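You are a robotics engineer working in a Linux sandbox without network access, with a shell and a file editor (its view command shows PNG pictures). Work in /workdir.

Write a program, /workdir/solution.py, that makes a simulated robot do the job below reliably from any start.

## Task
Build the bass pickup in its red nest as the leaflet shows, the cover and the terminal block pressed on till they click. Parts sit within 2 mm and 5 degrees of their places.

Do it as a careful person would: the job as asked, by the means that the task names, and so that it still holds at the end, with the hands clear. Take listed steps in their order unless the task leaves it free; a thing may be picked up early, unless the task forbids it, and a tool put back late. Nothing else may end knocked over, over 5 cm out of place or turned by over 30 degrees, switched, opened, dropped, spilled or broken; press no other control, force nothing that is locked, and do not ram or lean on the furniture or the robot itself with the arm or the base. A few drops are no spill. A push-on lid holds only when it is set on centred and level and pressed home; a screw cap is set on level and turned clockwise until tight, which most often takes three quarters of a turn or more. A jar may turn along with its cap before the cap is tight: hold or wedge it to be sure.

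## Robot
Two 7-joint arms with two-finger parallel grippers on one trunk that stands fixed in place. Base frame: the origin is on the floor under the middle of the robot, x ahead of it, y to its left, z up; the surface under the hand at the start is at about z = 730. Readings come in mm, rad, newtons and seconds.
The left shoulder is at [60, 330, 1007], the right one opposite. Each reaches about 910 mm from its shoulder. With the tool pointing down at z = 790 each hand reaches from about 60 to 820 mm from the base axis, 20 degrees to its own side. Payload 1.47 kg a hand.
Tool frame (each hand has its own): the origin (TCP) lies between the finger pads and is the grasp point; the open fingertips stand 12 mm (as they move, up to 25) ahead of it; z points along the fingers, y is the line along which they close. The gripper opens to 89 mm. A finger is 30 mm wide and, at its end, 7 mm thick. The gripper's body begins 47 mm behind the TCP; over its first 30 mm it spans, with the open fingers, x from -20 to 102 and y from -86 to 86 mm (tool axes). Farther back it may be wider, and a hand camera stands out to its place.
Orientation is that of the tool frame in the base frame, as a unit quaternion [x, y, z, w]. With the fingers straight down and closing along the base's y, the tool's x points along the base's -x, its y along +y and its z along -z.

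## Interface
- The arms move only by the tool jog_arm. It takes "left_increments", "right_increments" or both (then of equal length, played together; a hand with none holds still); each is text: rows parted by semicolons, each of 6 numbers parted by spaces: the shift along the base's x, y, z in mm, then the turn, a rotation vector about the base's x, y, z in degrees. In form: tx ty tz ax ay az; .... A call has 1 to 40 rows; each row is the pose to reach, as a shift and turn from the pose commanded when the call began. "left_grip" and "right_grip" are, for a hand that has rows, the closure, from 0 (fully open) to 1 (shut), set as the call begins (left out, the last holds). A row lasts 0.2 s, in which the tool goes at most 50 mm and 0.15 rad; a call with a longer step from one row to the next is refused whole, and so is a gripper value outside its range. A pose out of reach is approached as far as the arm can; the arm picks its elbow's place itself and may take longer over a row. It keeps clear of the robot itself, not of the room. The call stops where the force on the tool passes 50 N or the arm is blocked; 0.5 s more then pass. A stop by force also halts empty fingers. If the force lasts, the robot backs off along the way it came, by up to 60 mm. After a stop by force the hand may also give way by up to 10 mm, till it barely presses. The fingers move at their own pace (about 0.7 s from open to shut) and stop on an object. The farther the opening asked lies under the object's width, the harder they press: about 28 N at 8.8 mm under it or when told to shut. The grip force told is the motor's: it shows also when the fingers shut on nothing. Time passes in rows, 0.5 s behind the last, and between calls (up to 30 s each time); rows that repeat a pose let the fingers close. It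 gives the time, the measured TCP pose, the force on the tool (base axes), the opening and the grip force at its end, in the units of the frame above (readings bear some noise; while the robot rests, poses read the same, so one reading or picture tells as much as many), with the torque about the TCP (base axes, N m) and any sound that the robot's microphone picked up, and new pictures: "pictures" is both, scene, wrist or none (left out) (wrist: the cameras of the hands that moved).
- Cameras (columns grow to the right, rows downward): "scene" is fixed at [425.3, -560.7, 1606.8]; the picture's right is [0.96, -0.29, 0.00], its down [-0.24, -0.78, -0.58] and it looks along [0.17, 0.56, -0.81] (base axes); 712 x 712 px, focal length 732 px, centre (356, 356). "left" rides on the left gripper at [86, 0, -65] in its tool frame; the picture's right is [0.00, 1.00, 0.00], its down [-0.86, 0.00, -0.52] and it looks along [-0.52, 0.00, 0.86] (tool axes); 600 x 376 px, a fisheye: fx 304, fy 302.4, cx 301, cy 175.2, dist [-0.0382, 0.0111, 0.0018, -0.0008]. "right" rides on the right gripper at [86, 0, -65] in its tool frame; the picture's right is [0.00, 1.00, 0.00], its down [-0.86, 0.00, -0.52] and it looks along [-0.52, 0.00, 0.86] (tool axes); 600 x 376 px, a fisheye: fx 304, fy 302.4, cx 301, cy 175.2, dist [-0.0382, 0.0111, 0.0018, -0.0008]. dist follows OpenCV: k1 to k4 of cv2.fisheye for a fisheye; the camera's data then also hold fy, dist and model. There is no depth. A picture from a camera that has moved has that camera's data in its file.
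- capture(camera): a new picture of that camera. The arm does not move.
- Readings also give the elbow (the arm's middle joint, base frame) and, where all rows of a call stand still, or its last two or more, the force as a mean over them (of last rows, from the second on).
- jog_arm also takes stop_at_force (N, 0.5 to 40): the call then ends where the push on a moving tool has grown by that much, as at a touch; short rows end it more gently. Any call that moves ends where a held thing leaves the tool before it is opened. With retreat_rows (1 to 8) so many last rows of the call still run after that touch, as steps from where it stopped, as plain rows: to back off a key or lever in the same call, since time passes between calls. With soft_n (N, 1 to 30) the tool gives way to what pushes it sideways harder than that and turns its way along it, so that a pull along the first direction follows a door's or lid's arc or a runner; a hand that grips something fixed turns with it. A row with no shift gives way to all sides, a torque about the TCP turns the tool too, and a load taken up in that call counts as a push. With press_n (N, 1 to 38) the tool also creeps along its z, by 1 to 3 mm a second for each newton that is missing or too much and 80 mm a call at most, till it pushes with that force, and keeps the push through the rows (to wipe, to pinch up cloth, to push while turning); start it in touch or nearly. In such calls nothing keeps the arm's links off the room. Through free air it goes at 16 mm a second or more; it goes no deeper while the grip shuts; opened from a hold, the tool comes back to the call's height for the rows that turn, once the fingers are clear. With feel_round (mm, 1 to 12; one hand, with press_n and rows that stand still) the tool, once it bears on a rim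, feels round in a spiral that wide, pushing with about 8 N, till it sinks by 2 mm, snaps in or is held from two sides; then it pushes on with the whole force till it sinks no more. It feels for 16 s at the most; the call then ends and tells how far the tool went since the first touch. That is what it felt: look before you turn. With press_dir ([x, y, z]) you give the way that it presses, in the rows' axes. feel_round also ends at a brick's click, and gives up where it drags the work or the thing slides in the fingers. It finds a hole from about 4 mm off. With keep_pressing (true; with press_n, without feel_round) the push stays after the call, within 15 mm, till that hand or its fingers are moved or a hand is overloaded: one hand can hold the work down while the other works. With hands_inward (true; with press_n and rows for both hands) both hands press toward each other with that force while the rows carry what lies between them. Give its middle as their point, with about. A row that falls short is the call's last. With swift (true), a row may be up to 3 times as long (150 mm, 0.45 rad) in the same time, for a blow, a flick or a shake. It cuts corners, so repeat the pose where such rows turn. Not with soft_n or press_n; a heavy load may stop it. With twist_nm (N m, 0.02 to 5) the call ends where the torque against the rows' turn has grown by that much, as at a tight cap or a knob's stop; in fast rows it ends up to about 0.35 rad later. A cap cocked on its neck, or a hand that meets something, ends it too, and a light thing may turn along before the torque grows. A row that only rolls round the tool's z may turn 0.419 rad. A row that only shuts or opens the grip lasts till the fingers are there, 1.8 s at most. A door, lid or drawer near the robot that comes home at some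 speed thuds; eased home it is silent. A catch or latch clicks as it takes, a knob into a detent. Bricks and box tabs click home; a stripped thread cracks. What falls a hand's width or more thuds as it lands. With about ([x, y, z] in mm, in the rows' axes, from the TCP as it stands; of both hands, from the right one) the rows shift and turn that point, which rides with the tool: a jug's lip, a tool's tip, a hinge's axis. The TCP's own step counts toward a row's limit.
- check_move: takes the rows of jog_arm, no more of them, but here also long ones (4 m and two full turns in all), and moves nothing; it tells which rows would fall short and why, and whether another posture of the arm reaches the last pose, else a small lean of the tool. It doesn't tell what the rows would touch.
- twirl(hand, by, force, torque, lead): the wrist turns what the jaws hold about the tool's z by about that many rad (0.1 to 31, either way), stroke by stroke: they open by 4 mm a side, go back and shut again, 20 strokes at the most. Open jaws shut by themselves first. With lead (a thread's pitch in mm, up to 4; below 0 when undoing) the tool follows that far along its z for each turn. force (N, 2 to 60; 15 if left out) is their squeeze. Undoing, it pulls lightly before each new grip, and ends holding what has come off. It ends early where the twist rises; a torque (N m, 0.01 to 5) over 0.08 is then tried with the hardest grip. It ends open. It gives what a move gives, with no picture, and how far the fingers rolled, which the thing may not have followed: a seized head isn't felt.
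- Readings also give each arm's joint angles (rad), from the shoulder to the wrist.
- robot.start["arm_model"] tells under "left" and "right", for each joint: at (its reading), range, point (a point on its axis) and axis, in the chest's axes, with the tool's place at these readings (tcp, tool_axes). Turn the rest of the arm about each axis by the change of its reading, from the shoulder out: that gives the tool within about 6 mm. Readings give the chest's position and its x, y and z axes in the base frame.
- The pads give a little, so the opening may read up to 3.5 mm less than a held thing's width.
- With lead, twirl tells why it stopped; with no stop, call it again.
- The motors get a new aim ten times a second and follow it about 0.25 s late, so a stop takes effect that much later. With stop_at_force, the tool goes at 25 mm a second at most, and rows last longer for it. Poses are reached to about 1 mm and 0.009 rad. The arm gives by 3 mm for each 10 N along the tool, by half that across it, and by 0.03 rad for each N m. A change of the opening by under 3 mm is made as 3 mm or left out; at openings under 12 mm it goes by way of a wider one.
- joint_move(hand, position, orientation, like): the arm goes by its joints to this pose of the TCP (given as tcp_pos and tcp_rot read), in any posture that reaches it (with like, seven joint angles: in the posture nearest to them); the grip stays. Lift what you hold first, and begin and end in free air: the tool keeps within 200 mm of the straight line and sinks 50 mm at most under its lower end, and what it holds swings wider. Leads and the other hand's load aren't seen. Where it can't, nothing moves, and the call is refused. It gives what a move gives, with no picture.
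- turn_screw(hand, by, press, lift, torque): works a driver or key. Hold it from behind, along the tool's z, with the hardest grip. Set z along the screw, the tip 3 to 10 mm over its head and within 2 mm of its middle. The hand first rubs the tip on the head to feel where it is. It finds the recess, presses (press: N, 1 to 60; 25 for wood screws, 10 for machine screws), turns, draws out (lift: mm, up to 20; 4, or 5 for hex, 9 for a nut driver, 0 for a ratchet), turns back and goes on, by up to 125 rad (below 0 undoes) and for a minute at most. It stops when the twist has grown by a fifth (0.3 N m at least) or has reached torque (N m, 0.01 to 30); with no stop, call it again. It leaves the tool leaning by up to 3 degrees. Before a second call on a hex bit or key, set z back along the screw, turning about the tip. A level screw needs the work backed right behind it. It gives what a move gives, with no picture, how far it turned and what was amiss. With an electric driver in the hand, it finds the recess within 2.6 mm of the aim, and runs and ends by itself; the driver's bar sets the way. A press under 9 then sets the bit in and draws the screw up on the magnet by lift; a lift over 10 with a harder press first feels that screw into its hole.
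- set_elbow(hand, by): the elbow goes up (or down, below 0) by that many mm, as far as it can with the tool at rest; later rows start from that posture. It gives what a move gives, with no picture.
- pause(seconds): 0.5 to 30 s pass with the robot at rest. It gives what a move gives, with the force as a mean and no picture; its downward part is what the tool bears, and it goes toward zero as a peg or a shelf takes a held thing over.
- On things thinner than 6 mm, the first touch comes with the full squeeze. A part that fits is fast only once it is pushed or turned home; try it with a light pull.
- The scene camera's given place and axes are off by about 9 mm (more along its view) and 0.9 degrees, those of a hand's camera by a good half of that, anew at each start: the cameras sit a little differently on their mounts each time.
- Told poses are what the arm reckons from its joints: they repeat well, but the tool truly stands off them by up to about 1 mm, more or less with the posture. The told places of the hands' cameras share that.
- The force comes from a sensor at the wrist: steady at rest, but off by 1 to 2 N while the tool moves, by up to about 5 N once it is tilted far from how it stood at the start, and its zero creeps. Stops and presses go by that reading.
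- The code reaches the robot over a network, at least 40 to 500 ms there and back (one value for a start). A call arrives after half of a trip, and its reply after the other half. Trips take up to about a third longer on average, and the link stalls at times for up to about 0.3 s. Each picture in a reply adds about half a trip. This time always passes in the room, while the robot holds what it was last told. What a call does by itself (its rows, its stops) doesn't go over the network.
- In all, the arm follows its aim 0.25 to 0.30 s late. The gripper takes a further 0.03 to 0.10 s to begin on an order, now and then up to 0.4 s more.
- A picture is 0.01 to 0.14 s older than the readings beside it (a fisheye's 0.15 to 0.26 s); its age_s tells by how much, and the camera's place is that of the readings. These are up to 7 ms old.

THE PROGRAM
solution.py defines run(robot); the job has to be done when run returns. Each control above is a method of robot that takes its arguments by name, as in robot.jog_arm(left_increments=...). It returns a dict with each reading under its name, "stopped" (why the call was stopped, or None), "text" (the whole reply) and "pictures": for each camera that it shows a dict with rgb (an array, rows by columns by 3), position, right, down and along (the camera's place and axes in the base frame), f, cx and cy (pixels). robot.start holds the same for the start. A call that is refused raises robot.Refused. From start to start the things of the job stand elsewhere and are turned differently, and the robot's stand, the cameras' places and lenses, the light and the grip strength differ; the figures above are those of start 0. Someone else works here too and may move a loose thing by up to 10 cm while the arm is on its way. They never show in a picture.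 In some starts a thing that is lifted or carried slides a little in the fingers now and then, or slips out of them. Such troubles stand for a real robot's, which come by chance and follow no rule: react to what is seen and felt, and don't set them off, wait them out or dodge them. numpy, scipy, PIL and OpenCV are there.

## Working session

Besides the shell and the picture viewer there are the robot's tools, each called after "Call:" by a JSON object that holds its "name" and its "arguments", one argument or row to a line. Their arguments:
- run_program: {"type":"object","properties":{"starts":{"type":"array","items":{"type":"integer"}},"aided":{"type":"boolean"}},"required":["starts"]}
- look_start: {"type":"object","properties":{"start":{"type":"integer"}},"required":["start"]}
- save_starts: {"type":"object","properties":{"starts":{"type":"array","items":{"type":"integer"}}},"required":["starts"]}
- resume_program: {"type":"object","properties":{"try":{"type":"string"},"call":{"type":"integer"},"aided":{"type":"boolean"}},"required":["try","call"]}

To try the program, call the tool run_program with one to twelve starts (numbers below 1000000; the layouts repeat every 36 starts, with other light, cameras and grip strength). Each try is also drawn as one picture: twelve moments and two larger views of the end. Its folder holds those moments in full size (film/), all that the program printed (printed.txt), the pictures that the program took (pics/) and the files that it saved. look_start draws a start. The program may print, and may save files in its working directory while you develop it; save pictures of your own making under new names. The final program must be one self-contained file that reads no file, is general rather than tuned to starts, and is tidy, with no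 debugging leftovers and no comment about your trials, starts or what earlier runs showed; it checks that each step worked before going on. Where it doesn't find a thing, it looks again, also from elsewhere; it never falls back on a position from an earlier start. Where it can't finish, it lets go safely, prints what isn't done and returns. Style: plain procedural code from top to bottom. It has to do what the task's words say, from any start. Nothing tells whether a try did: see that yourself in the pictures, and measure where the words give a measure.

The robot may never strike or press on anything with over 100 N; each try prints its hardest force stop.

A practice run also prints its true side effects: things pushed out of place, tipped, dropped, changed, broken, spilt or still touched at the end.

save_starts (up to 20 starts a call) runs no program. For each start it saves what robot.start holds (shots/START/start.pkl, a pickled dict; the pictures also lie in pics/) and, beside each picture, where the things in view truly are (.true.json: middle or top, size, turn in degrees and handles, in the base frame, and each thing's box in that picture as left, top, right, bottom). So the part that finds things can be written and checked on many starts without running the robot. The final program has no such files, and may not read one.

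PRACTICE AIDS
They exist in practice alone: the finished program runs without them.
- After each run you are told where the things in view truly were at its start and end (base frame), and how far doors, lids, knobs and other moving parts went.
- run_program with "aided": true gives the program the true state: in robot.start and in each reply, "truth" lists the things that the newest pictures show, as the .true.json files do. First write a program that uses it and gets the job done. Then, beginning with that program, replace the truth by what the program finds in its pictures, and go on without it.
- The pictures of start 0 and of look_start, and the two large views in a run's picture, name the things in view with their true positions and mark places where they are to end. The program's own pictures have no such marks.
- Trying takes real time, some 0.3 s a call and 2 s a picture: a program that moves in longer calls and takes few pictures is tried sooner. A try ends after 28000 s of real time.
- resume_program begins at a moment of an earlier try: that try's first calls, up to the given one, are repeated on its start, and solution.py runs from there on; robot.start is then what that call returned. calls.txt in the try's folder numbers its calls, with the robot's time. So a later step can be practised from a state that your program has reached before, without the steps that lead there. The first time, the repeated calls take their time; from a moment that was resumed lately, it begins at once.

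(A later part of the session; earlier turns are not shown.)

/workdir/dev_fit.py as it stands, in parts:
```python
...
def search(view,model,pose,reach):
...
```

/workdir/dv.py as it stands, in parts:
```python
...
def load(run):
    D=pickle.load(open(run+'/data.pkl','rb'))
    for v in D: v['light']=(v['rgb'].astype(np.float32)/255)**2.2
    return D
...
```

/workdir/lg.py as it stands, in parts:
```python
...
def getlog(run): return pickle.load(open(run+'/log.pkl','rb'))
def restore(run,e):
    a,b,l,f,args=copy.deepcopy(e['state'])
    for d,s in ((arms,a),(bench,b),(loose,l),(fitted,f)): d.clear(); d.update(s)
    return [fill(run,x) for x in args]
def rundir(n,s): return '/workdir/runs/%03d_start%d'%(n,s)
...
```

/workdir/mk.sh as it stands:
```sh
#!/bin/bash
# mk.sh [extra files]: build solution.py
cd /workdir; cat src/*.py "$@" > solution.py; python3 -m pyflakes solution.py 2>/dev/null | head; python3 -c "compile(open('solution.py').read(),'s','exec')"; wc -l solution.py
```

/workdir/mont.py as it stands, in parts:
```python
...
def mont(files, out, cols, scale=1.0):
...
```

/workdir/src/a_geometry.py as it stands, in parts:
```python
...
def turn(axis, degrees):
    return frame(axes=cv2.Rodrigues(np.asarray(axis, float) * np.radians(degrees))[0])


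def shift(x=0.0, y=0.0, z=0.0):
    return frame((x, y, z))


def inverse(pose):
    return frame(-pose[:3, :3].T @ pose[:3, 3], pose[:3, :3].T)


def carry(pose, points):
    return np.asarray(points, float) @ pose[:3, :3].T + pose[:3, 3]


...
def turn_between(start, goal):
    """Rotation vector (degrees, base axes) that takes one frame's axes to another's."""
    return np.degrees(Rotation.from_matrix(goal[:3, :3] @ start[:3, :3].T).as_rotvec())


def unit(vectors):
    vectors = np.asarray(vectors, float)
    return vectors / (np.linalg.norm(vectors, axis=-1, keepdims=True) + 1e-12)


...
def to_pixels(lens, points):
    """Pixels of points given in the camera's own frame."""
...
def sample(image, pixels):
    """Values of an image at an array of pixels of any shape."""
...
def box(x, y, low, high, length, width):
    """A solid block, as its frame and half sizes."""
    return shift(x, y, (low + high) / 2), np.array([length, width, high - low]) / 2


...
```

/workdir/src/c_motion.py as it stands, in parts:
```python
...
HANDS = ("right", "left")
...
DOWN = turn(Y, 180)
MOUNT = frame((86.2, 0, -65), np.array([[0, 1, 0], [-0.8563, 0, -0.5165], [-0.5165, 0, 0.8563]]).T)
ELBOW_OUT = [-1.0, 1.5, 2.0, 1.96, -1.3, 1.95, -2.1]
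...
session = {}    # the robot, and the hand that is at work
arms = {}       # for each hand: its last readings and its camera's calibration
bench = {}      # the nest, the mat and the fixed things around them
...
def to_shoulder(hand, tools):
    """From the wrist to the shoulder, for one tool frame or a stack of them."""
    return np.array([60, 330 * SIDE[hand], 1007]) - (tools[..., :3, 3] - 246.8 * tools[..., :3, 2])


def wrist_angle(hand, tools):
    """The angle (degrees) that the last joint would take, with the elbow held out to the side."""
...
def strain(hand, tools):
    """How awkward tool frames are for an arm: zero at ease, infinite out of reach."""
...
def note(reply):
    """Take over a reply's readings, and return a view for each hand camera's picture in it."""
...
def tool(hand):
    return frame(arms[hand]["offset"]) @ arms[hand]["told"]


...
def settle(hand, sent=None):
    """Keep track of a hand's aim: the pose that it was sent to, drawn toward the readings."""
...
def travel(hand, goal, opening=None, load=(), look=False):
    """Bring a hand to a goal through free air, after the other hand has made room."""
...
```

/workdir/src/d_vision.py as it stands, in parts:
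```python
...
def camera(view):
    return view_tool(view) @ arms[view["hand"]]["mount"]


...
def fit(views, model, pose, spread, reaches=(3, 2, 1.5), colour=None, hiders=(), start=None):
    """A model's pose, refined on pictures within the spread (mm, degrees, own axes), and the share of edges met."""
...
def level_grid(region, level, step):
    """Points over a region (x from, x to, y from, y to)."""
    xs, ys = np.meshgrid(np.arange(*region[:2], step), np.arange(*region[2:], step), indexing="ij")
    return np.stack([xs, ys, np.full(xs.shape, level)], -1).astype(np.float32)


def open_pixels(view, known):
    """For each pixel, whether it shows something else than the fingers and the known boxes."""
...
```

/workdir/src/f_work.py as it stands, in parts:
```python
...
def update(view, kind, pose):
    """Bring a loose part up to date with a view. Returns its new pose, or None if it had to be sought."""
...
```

View /workdir/v/a.png

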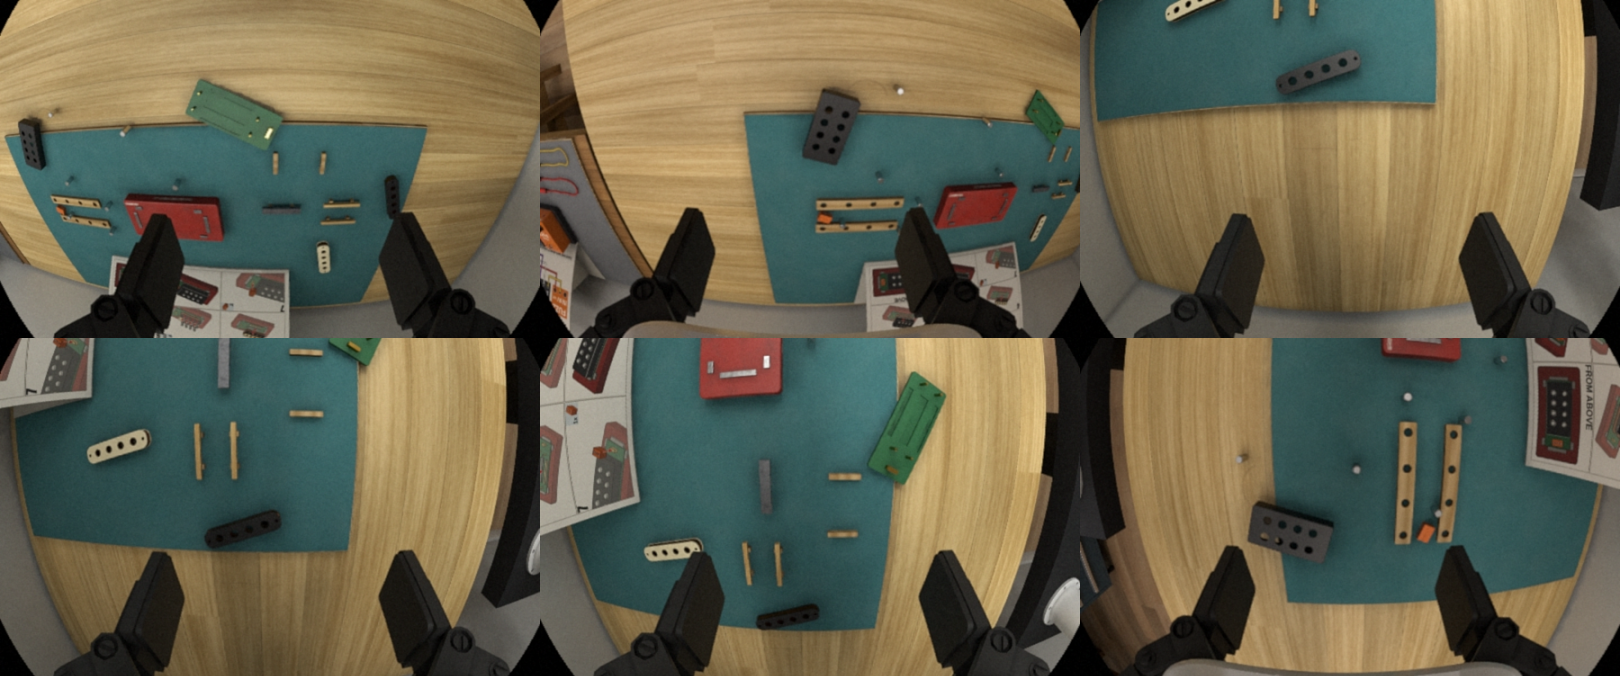

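```bash
cd /workdir && cat > t13.py <<'EOF'
exec(open('/workdir/lg.py').read())
ims=[]
for s in (144,148,149,151):
    run=rundir(13,s); L=getlog(run); V=restore(run,L[0])[0]
    g=level_grid((100,1300,-1100,1100),730,4.0)
    tot=np.zeros(g.shape); W=np.zeros(g.shape[:2])
    for v in V[:6]:
        p=carry(inverse(camera(v)),g); uv=to_pixels(v,p); w=sample(open_pixels(v,[]),uv)*unit(p)[...,2]**8
        tot+=w[...,None]*sample(v['rgb'].astype(np.float32),uv); W+=w
    im=(tot/(W[...,None]+1e-9)).astype(np.uint8)[::-1,::-1,::-1].copy()
    for y in range(-1000,1001,100): cv2.line(im,((1100-y)//4,0),((1100-y)//4,12 if y%500 else 30),(0,0,255),1)
    for x in range(200,1300,100): cv2.line(im,(0,(1300-x)//4),(12 if x%500 else 30,(1300-x)//4),(0,0,255),1)
    n=bench['nest'][:3,3]; cv2.line(im,(int(1100-n[1]-750)//4,0),(int(1100-n[1]-750)//4,300),(255,0,255),1)
    print(s,n); ims.append(im)
mont(ims,'v/a.png',2,1.4)
EOF
python3 t13.py; cat dev_world.py | head -60; python3 - <<'EOF'
import pickle
d=pickle.load(open('/workdir/shots/0/start.pkl','rb')); print(d['arm_model']['left'])
EOF
```

```text
144 [702.72 -76.41 762.04]
148 [ 702.8  -126.68  761.85]
149 [702.5   23.64 761.69]
151 [652.83  72.55 760.7 ]
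# development helper: fill the world model from the truth list
def world_from_truth(T):
    mag=[t for t in T if t['name']=='bar magnet'][0]['centre']
    n=np.array([mag[0]+25.5,mag[1]-191.3,760.0])
    bench['nest']=shift(*n)@turn(Z,-90)
    bench['floors']=[box(650,0,600,729.7,1200,2000),box(n[0]+130,n[1],729.7,739.7,600,800)]
    bench['racks']=[box(n[0]-15,n[1]-238,740,748,24,154),box(n[0]+40,n[1]-238,740,748,24,154),
        box(n[0]-110,n[1]+170,740,748,44,10),box(n[0]-110,n[1]+240,740,748,44,10)]
    bench['leaflet']=[(shift(n[0]+160,n[1],740)@turn(Y,30)@shift(50,0,150),np.array([50,210,150.]))]
    loose.clear(); fitted.clear()
    g=level_grid(WORK,743,2.0); bench['bare']=np.float32(2*ndimage.distance_transform_edt(on_mat(g)))
    for t in T:
        k=truth_kind(t)
        if k: loose.setdefault(k,[]).append(truth_pose(t))
def truth_kind(t):
    for w,k in (('baseplate','baseplate'),('magnet','magnet'),('spacer','spacer'),('black','black'),('cream','cream'),('pole','pole'),('cover','cover'),('block','block')):
        if w in t['name']: return k
def truth_pose(t):
    k=truth_kind(t); c=np.array(t['centre'],float); yaw=t['yaw']
    if k=='baseplate': return shift(c[0],c[1],max(c[2]-7.5,742.2))@turn(Z,yaw)
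    if k=='pole' and t['tilt']>45: return shift(c[0],c[1],734.2)@turn(Y,90)
    if k=='block':
        r=t['tilt']; return shift(c[0],c[1],t['foot_top_z'][0]-.3+(6 if r==90 else 7.5))@turn(Z,yaw+180)@turn(Y,r)
    if t['tilt']>1: return shift(c[0],c[1],max(c[2],739.7+SIZE[k][2]/2))@turn(Z,yaw)
    return shift(c[0],c[1],t['foot_top_z'][0]-.3+SIZE[k][2]/2)@turn(Z,yaw)
{'at': [0.55501, -0.10961, -0.04625, 2.03837, -0.00541, 1.21283, -2.63039], 'range': [[-3.05433, 3.05433], [-2.02458, 2.05949], [-3.05433, 3.05433], [-0.05236, 3.15905], [-3.05433, 3.05433], [-1.65806, 3.10669], [-3.05433, 3.05433]], 'point': [[60.0, 330.0, 0.0], [60.0, 330.0, 0.0], [32.8, 346.9, 291.2], [78.4, 321.5, 297.0], [382.0, 151.6, 249.5], [382.0, 151.6, 249.5], [448.3, 114.5, 152.5]], 'axis': [[0.0, 0.0, -1.0], [0.527, 0.8498, 0.0], [0.0929, -0.0576, -0.994], [0.4875, 0.8731, -0.005], [-0.8169, 0.4581, 0.3505], [0.4891, 0.8722, -0.0001], [0.0002, -0.0001, 1.0]], 'slides': [False, False, False, False, False, False, False], 'tcp': [448.3, 114.5, 2.7], 'tool_axes': [[-1.0, -0.0002, 0.0002], [-0.0002, 1.0, 0.0001], [-0.0002, 0.0001, -1.0]]}
```

View /workdir/v/a.png

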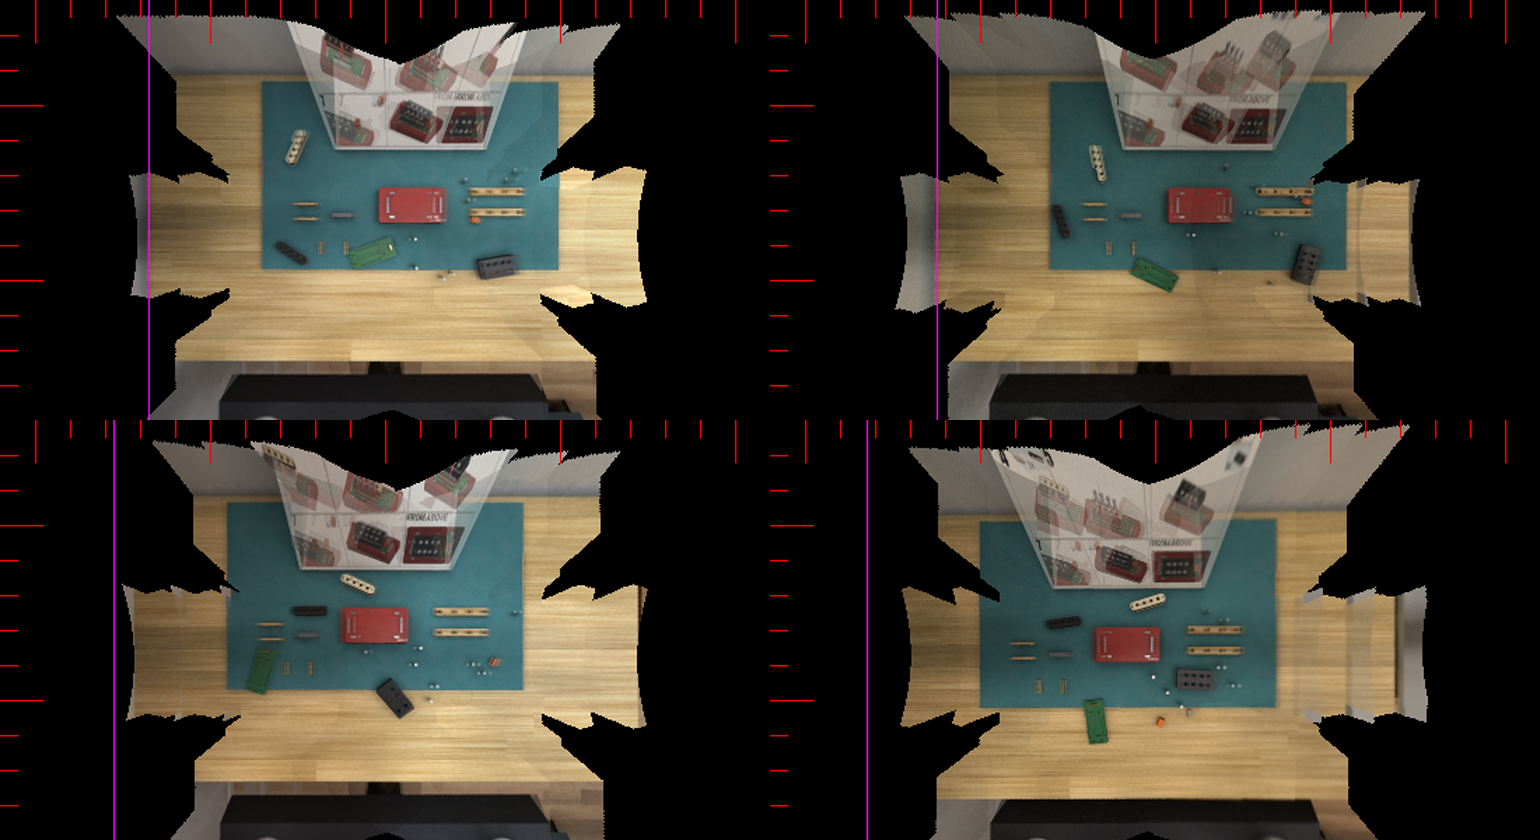

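```bash
cd /workdir && cat > e3.py <<'EOF'


np.set_printoptions(precision=2, suppress=True, linewidth=200)
def run(robot):
    for known in (session, arms, bench, loose, fitted): known.clear()
    session.update(robot=robot, failed=[], clicks=0)
    for hand in HANDS: arms[hand] = {"biases": [], "offset": np.zeros(3), "mount": MOUNT}
    note(robot.start); out=open('exp.txt','w')
    def rep(tag,r,goal=None):
        h='left'; e=np.array(r['left_elbow']); way=-to_shoulder(h,tool(h)); u=unit(way); ee=e-(60,330,1007); ee=ee-u*(ee@u)
        side=unit(np.cross(Z,u)); up=np.cross(u,side)
        print(tag,'tcp',tool(h)[:3,3].round(),'elbow',e.round(),'swivel %.0f'%np.degrees(np.arctan2(ee@up,ee@side)),'q',np.array(r['left_joint angles']),'wr %.0f'%(arms[h]['wrist']-wrist_angle(h,tool(h))),
              '' if goal is None or np.linalg.norm((goal-tool(h))[:3,3])<3 and np.linalg.norm(turn_between(goal,tool(h)))<2 else 'SHORT',r['stopped'] or '',file=out,flush=True)
    note(robot.joint_move(hand='right', position=[450, -380, 980], orientation=[0, 1, 0, 0], like=ELBOW_OUT)); settle('right')
    r=robot.joint_move(hand='left', position=[520, 150, 980], orientation=[0, 1, 0, 0], like=ELBOW_OUT); note(r); settle('left'); rep('jm',r)
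    r=robot.set_elbow(hand='left',by=90); note(r); settle('left'); rep('up',r)
    session['hand']='left'
    rng=np.random.default_rng(0); n=0
    bench['racks']=[]; bench['floors']=[box(650,0,600,740,1400,2400)]; bench['leaflet']=[]; bench['nest']=shift(702,-127,762)
    while n<45:
        if n%9==8: g=shift(480,330,950)@turn(Z,rng.uniform(0,360))@DOWN
        else:
            g=shift(rng.uniform(430,760),rng.uniform(-200,260),830)@turn(Z,rng.uniform(0,360))@turn(Y,rng.choice([0,0,0,0,14,30,50,-25]))@DOWN
        if strain('left',g)>3 or to_shoulder('left',g)[1]<-40 : continue
        n+=1
        r=travel('left',g); rep('%d'%n,r,g)
EOF
./mk.sh e3.py
```

```text
1583 solution.py
```

Call:
{"name": "run_program", "arguments": {
  "starts": [148],
  "aided": true
}}

```text
start 148: the program ran to its end; ended at 233 s after 48 calls; force stops 0; side effects: none; picture: runs/014_start148/film.png
truly, at the start (base frame, mm): pickup baseplate middle [513.0, -3.0, 748.0], turned 64.0 degrees; bar magnet middle [677.0, 65.0, 751.0], turned -90.0 degrees; maple spacer middle [667.0, 165.0, 751.0], turned -90.0 degrees; maple spacer middle [707.0, 165.0, 751.0], turned -90.0 degrees; black coil bobbin middle [662.0, 259.0, 746.0], turned 19.0 degrees; cream coil bobbin middle [817.0, 154.0, 746.0], turned -170.0 degrees; pole piece middle [726.0, -395.0, 751.0], turned -76.0 degrees; pole piece middle [529.0, -170.0, 751.0], turned 19.0 degrees; pole piece middle [490.0, -330.0, 741.0], turned -71.0 degrees; pole piece middle [756.0, -283.0, 751.0], turned -116.0 degrees; pole piece middle [626.0, -102.0, 751.0], turned -164.0 degrees; pole piece middle [684.0, -262.0, 751.0], turned -118.0 degrees; pole piece middle [629.0, -343.0, 751.0], turned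 165.0 degrees; pole piece middle [807.0, -201.0, 751.0], turned 167.0 degrees; pickup cover middle [547.0, -423.0, 750.0], turned -16.0 degrees; terminal block middle [716.0, -425.0, 746.0], turned -23.0 degrees
truly, at the end (base frame, mm): pickup baseplate middle [513.0, -3.0, 748.0], turned 64.0 degrees; bar magnet middle [677.0, 65.0, 751.0], turned -90.0 degrees; maple spacer middle [667.0, 165.0, 751.0], turned -90.0 degrees; maple spacer middle [707.0, 165.0, 751.0], turned -90.0 degrees; black coil bobbin middle [662.0, 259.0, 746.0], turned 19.0 degrees; cream coil bobbin middle [817.0, 154.0, 746.0], turned -170.0 degrees; pole piece middle [726.0, -395.0, 751.0], turned -76.0 degrees; pole piece middle [529.0, -170.0, 751.0], turned 19.0 degrees; pole piece middle [490.0, -330.0, 741.0], turned -71.0 degrees; pole piece middle [756.0, -283.0, 751.0], turned -116.0 degrees; pole piece middle [626.0, -102.0, 751.0], turned -164.0 degrees; pole piece middle [684.0, -262.0, 751.0], turned -118.0 degrees; pole piece middle [629.0, -343.0, 751.0], turned 165.0 degrees; pole piece middle [807.0, -201.0, 751.0], turned 167.0 degrees; pickup cover middle [547.0, -423.0, 750.0], turned -16.0 degrees; terminal block middle [716.0, -425.0, 746.0], turned -23.0 degrees
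```

```bash
cd /workdir && cut -c1-190 runs/014_start148/exp.txt
```

```text
jm tcp [519. 150. 979.] elbow [ 297.  485. 1099.] swivel 4 q [-0.75  1.32  1.96  1.81 -1.22  1.87 -1.98] wr -1  
up tcp [519. 150. 979.] elbow [ 250.  476. 1183.] swivel 28 q [-0.87  0.96  1.76  1.84 -0.94  1.57 -2.11] wr -8  
1 tcp [641. -75. 830.] elbow [ 328.  213. 1064.] swivel 26 q [ 0.25  1.3   1.15  0.73 -1.09  1.5  -1.98] wr -1  
2 tcp [699. 220. 830.] elbow [ 315.  388. 1149.] swivel 49 q [-0.38  0.95  0.87  1.31 -0.73  1.2   1.21] wr -9  
3 tcp [671.  50. 831.] elbow [ 348.  327. 1081.] swivel 22 q [-0.16  1.27  1.29  1.1  -1.17  1.48 -2.68] wr -0  
4 tcp [529.  -6. 831.] elbow [ 341.  351. 1104.] swivel 24 q [-0.26  1.19  1.34  1.46 -0.93  1.47 -1.88] wr -5  
5 tcp [471. 108. 830.] elbow [ 191.  344. 1274.] swivel 73 q [-0.44  0.34  0.96  2.21 -0.4   0.77  1.71] wr -34  
6 tcp [557. 259. 830.] elbow [ 274.  498. 1127.] swivel 27 q [-0.86  1.12  1.41  1.74 -0.99  1.55 -2.48] wr -6  
7 tcp [656. 100. 830.] elbow [ 305.  260. 1160.] swivel 63 q [ 0.17  0.88  0.58  1.31 -0.98  1.35  2.15] wr -2  
8 tcp [474. 132. 830.] elbow [ 206.  396. 1258.] swivel 62 q [-0.74  0.49  1.23  2.23 -0.63  0.84  1.06] wr -26  
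9 tcp [480. 330. 950.] elbow [ 110.  544. 1208.] swivel 37 q [-1.57  0.87  1.88  2.19 -0.83  1.38 -0.54] wr -17  
10 tcp [590. 209. 829.] elbow [ 317.  453. 1094.] swivel 19 q [-0.63  1.25  1.46  1.52 -1.14  1.7  -2.7 ] wr -1  
11 tcp [619. -52. 830.] elbow [ 327.  255. 1114.] swivel 42 q [ 0.12  1.09  0.93  1.09 -0.83  1.32  1.54] wr -5  
12 tcp [542. -19. 830.] elbow [ 344.  358. 1093.] swivel 18 q [-0.28  1.25  1.45  1.58 -1.25  1.45 -2.58] wr -1  
13 tcp [ 541. -131.  830.] elbow [ 321.  231. 1111.] swivel 35 q [ 0.2   1.12  1.07  1.16 -0.95  1.35  0.86] wr -4  
14 tcp [ 495. -158.  830.] elbow [ 307.  221. 1131.] swivel 41 q [ 0.25  1.04  0.99  1.27 -0.85  1.27  1.75] wr -6  
15 tcp [528. 109. 831.] elbow [256. 550. 965.] swivel -9 q [-1.02  1.71  1.55  1.93 -0.94  1.16 -1.15] wr 2  
16 tcp [ 551. -152.  830.] elbow [ 331.  233. 1082.] swivel 35 q [ 0.19  1.22  1.    0.97 -0.5   1.28  1.68] wr -9  
17 tcp [570.  85. 830.] elbow [ 322.  429. 1106.] swivel 20 q [-0.55  1.2   1.45  1.72 -1.22  1.41 -2.06] wr -2  
18 tcp [481. 326. 951.] elbow [ 154.  587. 1125.] swivel 15 q [-1.4   1.22  1.95  2.14 -1.07  1.68 -2.63] wr -7 SHORT stopped in row 10 (left hand): the arm was blocked (forearm on something
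19 tcp [582. 149. 830.] elbow [ 273.  411. 1198.] swivel 49 q [-0.57  0.78  1.09  1.82 -0.8   1.06  0.83] wr -13  
20 tcp [665. 229. 830.] elbow [ 307.  454. 1117.] swivel 27 q [-0.65  1.14  1.29  1.48 -1.1   1.35 -1.7 ] wr -2  
21 tcp [751. 210. 830.] elbow [ 342.  331. 1101.] swivel 54 q [-0.12  1.11  0.66  0.87 -0.6   1.32  2.42] wr -8  
22 tcp [517.  48. 830.] elbow [ 333.  321. 1125.] swivel 38 q [-0.14  1.08  1.12  1.31 -0.71  1.67  0.6 ] wr -10  
23 tcp [439. 131. 830.] elbow [ 291.  507. 1068.] swivel 9 q [-0.83  1.38  1.65  2.07 -1.13  1.6  -1.8 ] wr -5  
24 tcp [572. 244. 830.] elbow [ 234.  534. 1136.] swivel 27 q [-1.06  1.1   1.47  2.45 -2.2   1.4   1.98] wr 6  
25 tcp [510. 209. 830.] elbow [ 245.  541. 1106.] swivel 18 q [-1.04  1.23  1.6   2.13 -1.26  1.41 -0.66] wr -5  
26 tcp [472. -66. 829.] elbow [ 299.  228. 1153.] swivel 42 q [ 0.22  0.98  1.13  1.78 -1.64  1.71  2.39] wr 10  
27 tcp [480. 319. 951.] elbow [ 152.  586. 1129.] swivel 16 q [-1.41  1.21  1.95  2.17 -1.08  1.65  1.23] wr -8 SHORT stopped in row 13 (left hand): the arm was blocked; the commanded pose i
28 tcp [637. 242. 830.] elbow [ 299.  498. 1065.] swivel 9 q [-0.79  1.37  1.57  1.62 -1.37  1.56  0.01] wr 0  
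29 tcp [627. 191. 830.] elbow [ 317.  480. 1025.] swivel -2 q [-0.7   1.53  1.68  1.49 -1.29  1.65 -1.42] wr 1  
30 tcp [564. 219. 830.] elbow [ 299.  506. 1026.] swivel -1 q [-0.81  1.53  1.71  1.68 -1.29  1.8  -1.96] wr 1  
31 tcp [ 550. -163.  829.] elbow [ 287.  145. 1060.] swivel 27 q [ 0.52  1.33  1.22  0.71 -1.36  1.67  2.13] wr 1  
32 tcp [662. 235. 830.] elbow [ 313.  477. 1063.] swivel 9 q [-0.71  1.38  1.55  1.5  -1.38  1.56 -1.56] wr 1  
33 tcp [591. 249. 830.] elbow [ 260.  509. 1135.] swivel 27 q [-0.92  1.09  1.42  1.85 -1.14  1.31  2.57] wr -4  
34 tcp [599. -41. 831.] elbow [ 342.  354. 1100.] swivel 21 q [-0.27  1.21  1.38  1.69 -1.67  1.26 -1.71] wr 3  
35 tcp [ 534. -116.  829.] elbow [ 343.  265. 1071.] swivel 14 q [ 0.04  1.33  1.44  1.25 -1.3   1.53 -2.62] wr 1  
36 tcp [480. 330. 950.] elbow [  92.  497. 1251.] swivel 51 q [-1.68  0.64  1.88  2.21 -0.65  1.23  1.58] wr -25  
37 tcp [ 666. -123.  830.] elbow [ 341.  287. 1096.] swivel 29 q [-0.01  1.18  1.04  1.31 -1.33  0.76  0.61] wr 2  
38 tcp [730.  58. 830.] elbow [ 328.  288. 1130.] swivel 47 q [ 0.02  1.02  0.8   1.25 -1.31  1.11  1.6 ] wr 3  
39 tcp [604.  41. 830.] elbow [ 334.  369. 1116.] swivel 27 q [-0.32  1.14  1.29  1.48 -1.1   1.35 -1.54] wr -2  
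40 tcp [754.  71. 831.] elbow [ 332.  452. 1010.] swivel 4 q [-0.59  1.52  1.34  1.43 -1.01  0.56 -0.61] wr 1  
41 tcp [491. 110. 830.] elbow [ 257.  541. 1078.] swivel 13 q [-1.    1.31  1.49  2.1  -0.94  1.05 -1.  ] wr -8  
42 tcp [628. 243. 830.] elbow [ 310.  472. 1084.] swivel 18 q [-0.7   1.28  1.43  1.4  -1.04  1.6  -2.02] wr -2  
43 tcp [595. 142. 830.] elbow [ 302.  494. 1062.] swivel 12 q [-0.78  1.36  1.46  1.61 -0.85  1.3  -1.32] wr -5  
44 tcp [451. 134. 830.] elbow [ 257.  505. 1145.] swivel 26 q [-0.93  1.08  1.58  2.24 -1.17  1.29 -1.33] wr -9  
45 tcp [480. 330. 950.] elbow [ 106.  533. 1219.] swivel 41 q [-1.59  0.81  1.87  2.19 -0.8   1.35 -0.03] wr -19  
```

```bash
cd /workdir && cat > summ.py <<'EOF'
# one line per part from the logs
import sys,re,glob
for d in sys.argv[1:]:
    print('==',d); line=''
    for l in open(d+'/log.txt'):
        t=l[:7].strip(); b=l[7:].strip(); b=b.split(' ',1)[1].strip() if ' ' in b else b
        f=lambda s:[float(x) for x in re.findall(r'-?\d+\.?\d*',s)]
        br=re.findall(r'\[([^\]]*)\]',b)
        if b.startswith('take'):
            w=b.split(); line+=' T(%s t%s c%s%s%s)'%(w[2][0],w[4],w[6],'' if w[12]=='True' else ' stage',' FAIL' if 'FAILED' in b else '')
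        elif b.startswith('examine'): line+=' xNONE' if 'NONE' in b else ' x' if max(map(abs,f(br[1])))<4 else ' xMOVED'
        elif b.startswith('sight_held'): v=f(br[0]); line+=' h%s'%b.split()[-1][1:]+('(%.1f,%.1f,%.1f)'%(v[0],v[2],v[4]) if max(abs(v[0]),abs(v[2]),abs(v[4]))>1.5 else '')
        elif b.startswith('lower'): line+=' v%s%.1f'%('T' if 'touch' in b else '',f(br[0])[2])
        elif b.startswith('!'):
            if 'first touch' in b: line+=' feel[%s]%s'%(br[0].replace(' ',''),'' if 'sank' in b else '?'+b[1:30].split('{')[0].strip())
            elif 'heard' not in b: line+=' !'+b[1:60].split(' F ')[0].strip()+'!'
            if 'heard' in b: line+=' HEARD-'+re.search(r"heard': '([^']*)",b).group(1)
        elif b.startswith('feel_in'): v=f(br[0]); line+=' %s(%.1f,%.1f,%.1f/%s)'%('in' if 'True' in b else 'NOTIN',*v,b.split()[-1])
        elif b.startswith('sight_fitted'): v=f(br[0]); line+=' fit(%.1f,%.1f,%.1f;%.1f,%.1f)%s'%(*v[:5],b.split()[-1][1:])
        elif b.startswith('install'): print(t.split('.')[0],b[8:-11].replace(' True','').replace(' bobbin',''),':',line); line=''
        elif b.startswith('plan'): line+=' noplan' if not line.endswith('noplan') else ''
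        elif b.split()[:1] and b.split()[0] in('search_near','set_down','press_home','insert','map_parts','note','put'): line+=' '+(b[:40] if b[0]!='m' else 'MAP')
        elif 'Error' in l or b.startswith('cpu'): print(l.strip()[:200])
EOF
python3 summ.py runs/013_start149 runs/013_start150 | cut -c1-260
```

```text
== runs/013_start149
104 baseplate :  MAP x v-0.2 T(l t7 c1.4) h.41 h.46 vT1.6 feel[-0.2,1.8,-0.3]? in(-0.3,1.9,-0.4/0.0) fit(0.0,-0.1,0.1;0.2,-0.7).54
129 spacer 1 :  x v-0.1 T(l t14 c3.8) h.61 h.68 v1.5 feel[-1.3,0.7,-0.1] in(-1.3,0.6,-0.4/0.0) fit(-0.2,-0.1,-0.2;-0.0,-0.3).58
162 spacer 2 :  x v0.5 T(l t-0 c0.3) h.65 h.61 vT2.2 feel[0.5,0.9,-0.2] in(0.8,0.9,-1.0/0.0) fit(-0.2,0.1,-0.2;-0.0,-0.4).53
196 magnet :  x v0.6 T(l t-0 c1.2) h.59 h.62 vT0.2 feel[-1.5,-1.1,-0.1] in(-1.5,-0.8,-1.5/0.0) fit(-0.3,-0.2,-1.3;-0.0,1.3).65
268 cream :  x v-0.6 T(r t40 c21.9 stage) h.95 vT3.5 set_down cream True x v-0.2 T(l t8 c1.4) h.88 h.88 vT10.3 feel[-0.4,-1.1,0.8]? in(0.3,-1.2,1.8/0.0) fit(0.7,-0.6,0.2;-0.1,-0.8).93
291 black :  x v-0.3 T(l t1 c1.8) h.37 h.33 vT9.4 feel[-0.3,0.2,-8.5] in(0.2,-0.1,4.0/4.9) fit(0.4,0.2,0.4;0.0,-0.5).46
314 pole 1 :  x v0.3 T(l t7 c3.1) h.48 h.57 v0.2 in(0.4,0.2,2.5/3.7) fit(0.0,-0.1,0.4;0.0,0.0).69
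336 pole 2 :  x v-0.1 T(l t7 c2.9) h.61 h.54 vT0.7 in(0.4,0.2,2.9/3.7) fit(-0.0,0.1,0.7;0.0,0.0).62
359 pole 3 :  x v-0.1 T(l t7 c3.3) h.62 h.66 v0.3 in(-0.1,-0.3,2.5/3.7) fit(-0.0,0.1,0.7;0.0,0.0).55
386 pole 4 :  x v0.2 T(r t7 c3.6) h.62 h.65 v-0.1 in(-0.0,0.3,4.5/6.1) fit(0.1,0.1,-1.2;0.0,0.0).62
409 pole 5 :  x v0.2 T(r t7 c3.6) h.58 h.59 v1.0 in(0.3,0.1,6.0/6.6) fit(-0.1,-0.1,0.0;0.0,0.0).56
433 pole 6 :  x v-0.4 T(r t7 c3.4) h.57 h.58 v1.3 in(0.1,0.2,7.4/7.5) fit(0.0,0.0,-1.3;0.0,0.0).52
456 pole 7 :  x v-0.4 T(r t7 c3.1) h.58 h.58 v0.3 in(0.3,0.1,5.0/6.2) fit(0.0,-0.0,-1.4;0.0,0.0).61
479 pole 8 :  x v0.2 T(r t7 c2.9) h.62 h.63 v-0.3 in(0.0,-0.3,1.9/3.7) fit(-0.1,-0.2,0.4;0.0,0.0).43
550 cover False :  noplan x noplan x noplan x noplan x noplan x noplan x noplan MAP noplan x noplan x noplan x noplan x noplan x noplan x noplan
555.2 c242 cpu 37
== runs/013_start150
103 baseplate :  MAP x v-0.4 T(l t0 c0.3) h.45 h.42 v0.8 feel[-0.6,-0.4,0.9]? in(-0.4,-0.1,0.3/0.0) fit(-0.1,-0.5,-0.3;0.2,-0.2).49
147 spacer 1 :  x v-0.8 T(l t-0 c0.9) !the held thing left the tool! insert spacer 1 lost search_near spacer True xMOVED x v-0.4 T(l t7 c2.9) h.52 h.60 v0.5 feel[-1.1,0.0,0.5] in(-1.1,0.5,-1.0/0.0) fit(-0.0,0.2,-0.8;-0.0,-0.5).50
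186 spacer 2 :  x v0.1 T(l t-0 c0.3) h.53 h.55 vT2.2 feel[-0.4,-0.1,-2.1]? in(-0.4,-0.3,-1.4/0.0) fit(-0.1,0.3,-1.3;-0.1,0.5).57
212 magnet :  x v0.1 T(l t-0 c0.3) h.45 h.49 vT2.3 feel[0.6,0.4,0.1] in(0.9,0.3,-0.7/0.0) fit(-0.3,0.0,-0.8;-0.0,0.2).53
257 cream :  x v-0.1 T(r t33 c11.5) h.95 h.95 vT10.5 feel[-1.4,0.9,0.0]? in(-1.0,0.9,-1.0/0.0) fit(0.0,0.2,-0.1;-0.1,0.0).94
307 black :  x x v-0.3 T(l t1 c1.5) h.35 h.25 vT9.2 feel[-0.7,-2.1,0.0]? in(-0.5,-2.9,4.0/4.9) fit(0.5,-0.4,0.8;0.2,-0.4).35
331 pole 1 :  x v-0.1 T(l t-0 c1.9) h.48 h.58 v1.4 in(0.2,-0.3,3.6/3.7) fit(-0.0,-0.0,0.3;0.0,0.0).48
359 pole 2 :  x v0.0 T(l t-0 c2.2) h.59 h.67 v0.3 in(0.4,-0.0,2.5/3.7) fit(0.0,-0.1,-0.4;0.0,0.0).57
410 pole 3 :  x v-0.5 T(r t-0 c2.1) h.61 h.54 vT5.3 feel[-0.6,2.0,0.1] feel[-0.8,-2.4,0.1] NOTIN(-0.9,0.0,7.5/3.7) h.70 vT1.4 in(0.1,0.2,3.6/3.7) fit(0.0,0.0,0.4;0.0,0.0).75
433 pole 4 :  x v0.1 T(r t-0 c2.1) h.60 h.66 v0.4 in(-0.1,0.2,2.6/3.7) fit(0.1,0.0,13.8;0.0,0.0).39
462 pole 5 :  x v0.3 T(r t7 c3.1) h.48 h.49 vT18.1 feel[1.8,2.5,-15.5] in(1.7,2.5,3.6/2.8) fit(-0.0,-0.0,-0.1;0.0,0.0).55
487 pole 6 :  x v-0.3 T(r t-0 c2.1) h.70 h.69 v1.5 in(0.5,0.4,3.8/3.7) fit(0.1,0.1,-0.7;0.0,0.0).65
510 pole 7 :  x v-0.4 T(r t-0 c2.1) h.59 h.56 vT1.7 in(0.8,0.0,4.0/3.7) fit(0.0,-0.0,-0.5;0.0,0.0).70
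533 pole 8 :  x v0.1 T(r t-0 c2.1) h.61 h.62 v0.5 in(0.3,-0.1,2.7/3.7) fit(0.0,0.1,0.0;0.0,0.0).43
607 cover False :  noplan x noplan x noplan x noplan x noplan x noplan x noplan MAP noplan x noplan x noplan x noplan x noplan x noplan x noplan
611.7 c247 cpu 41
```

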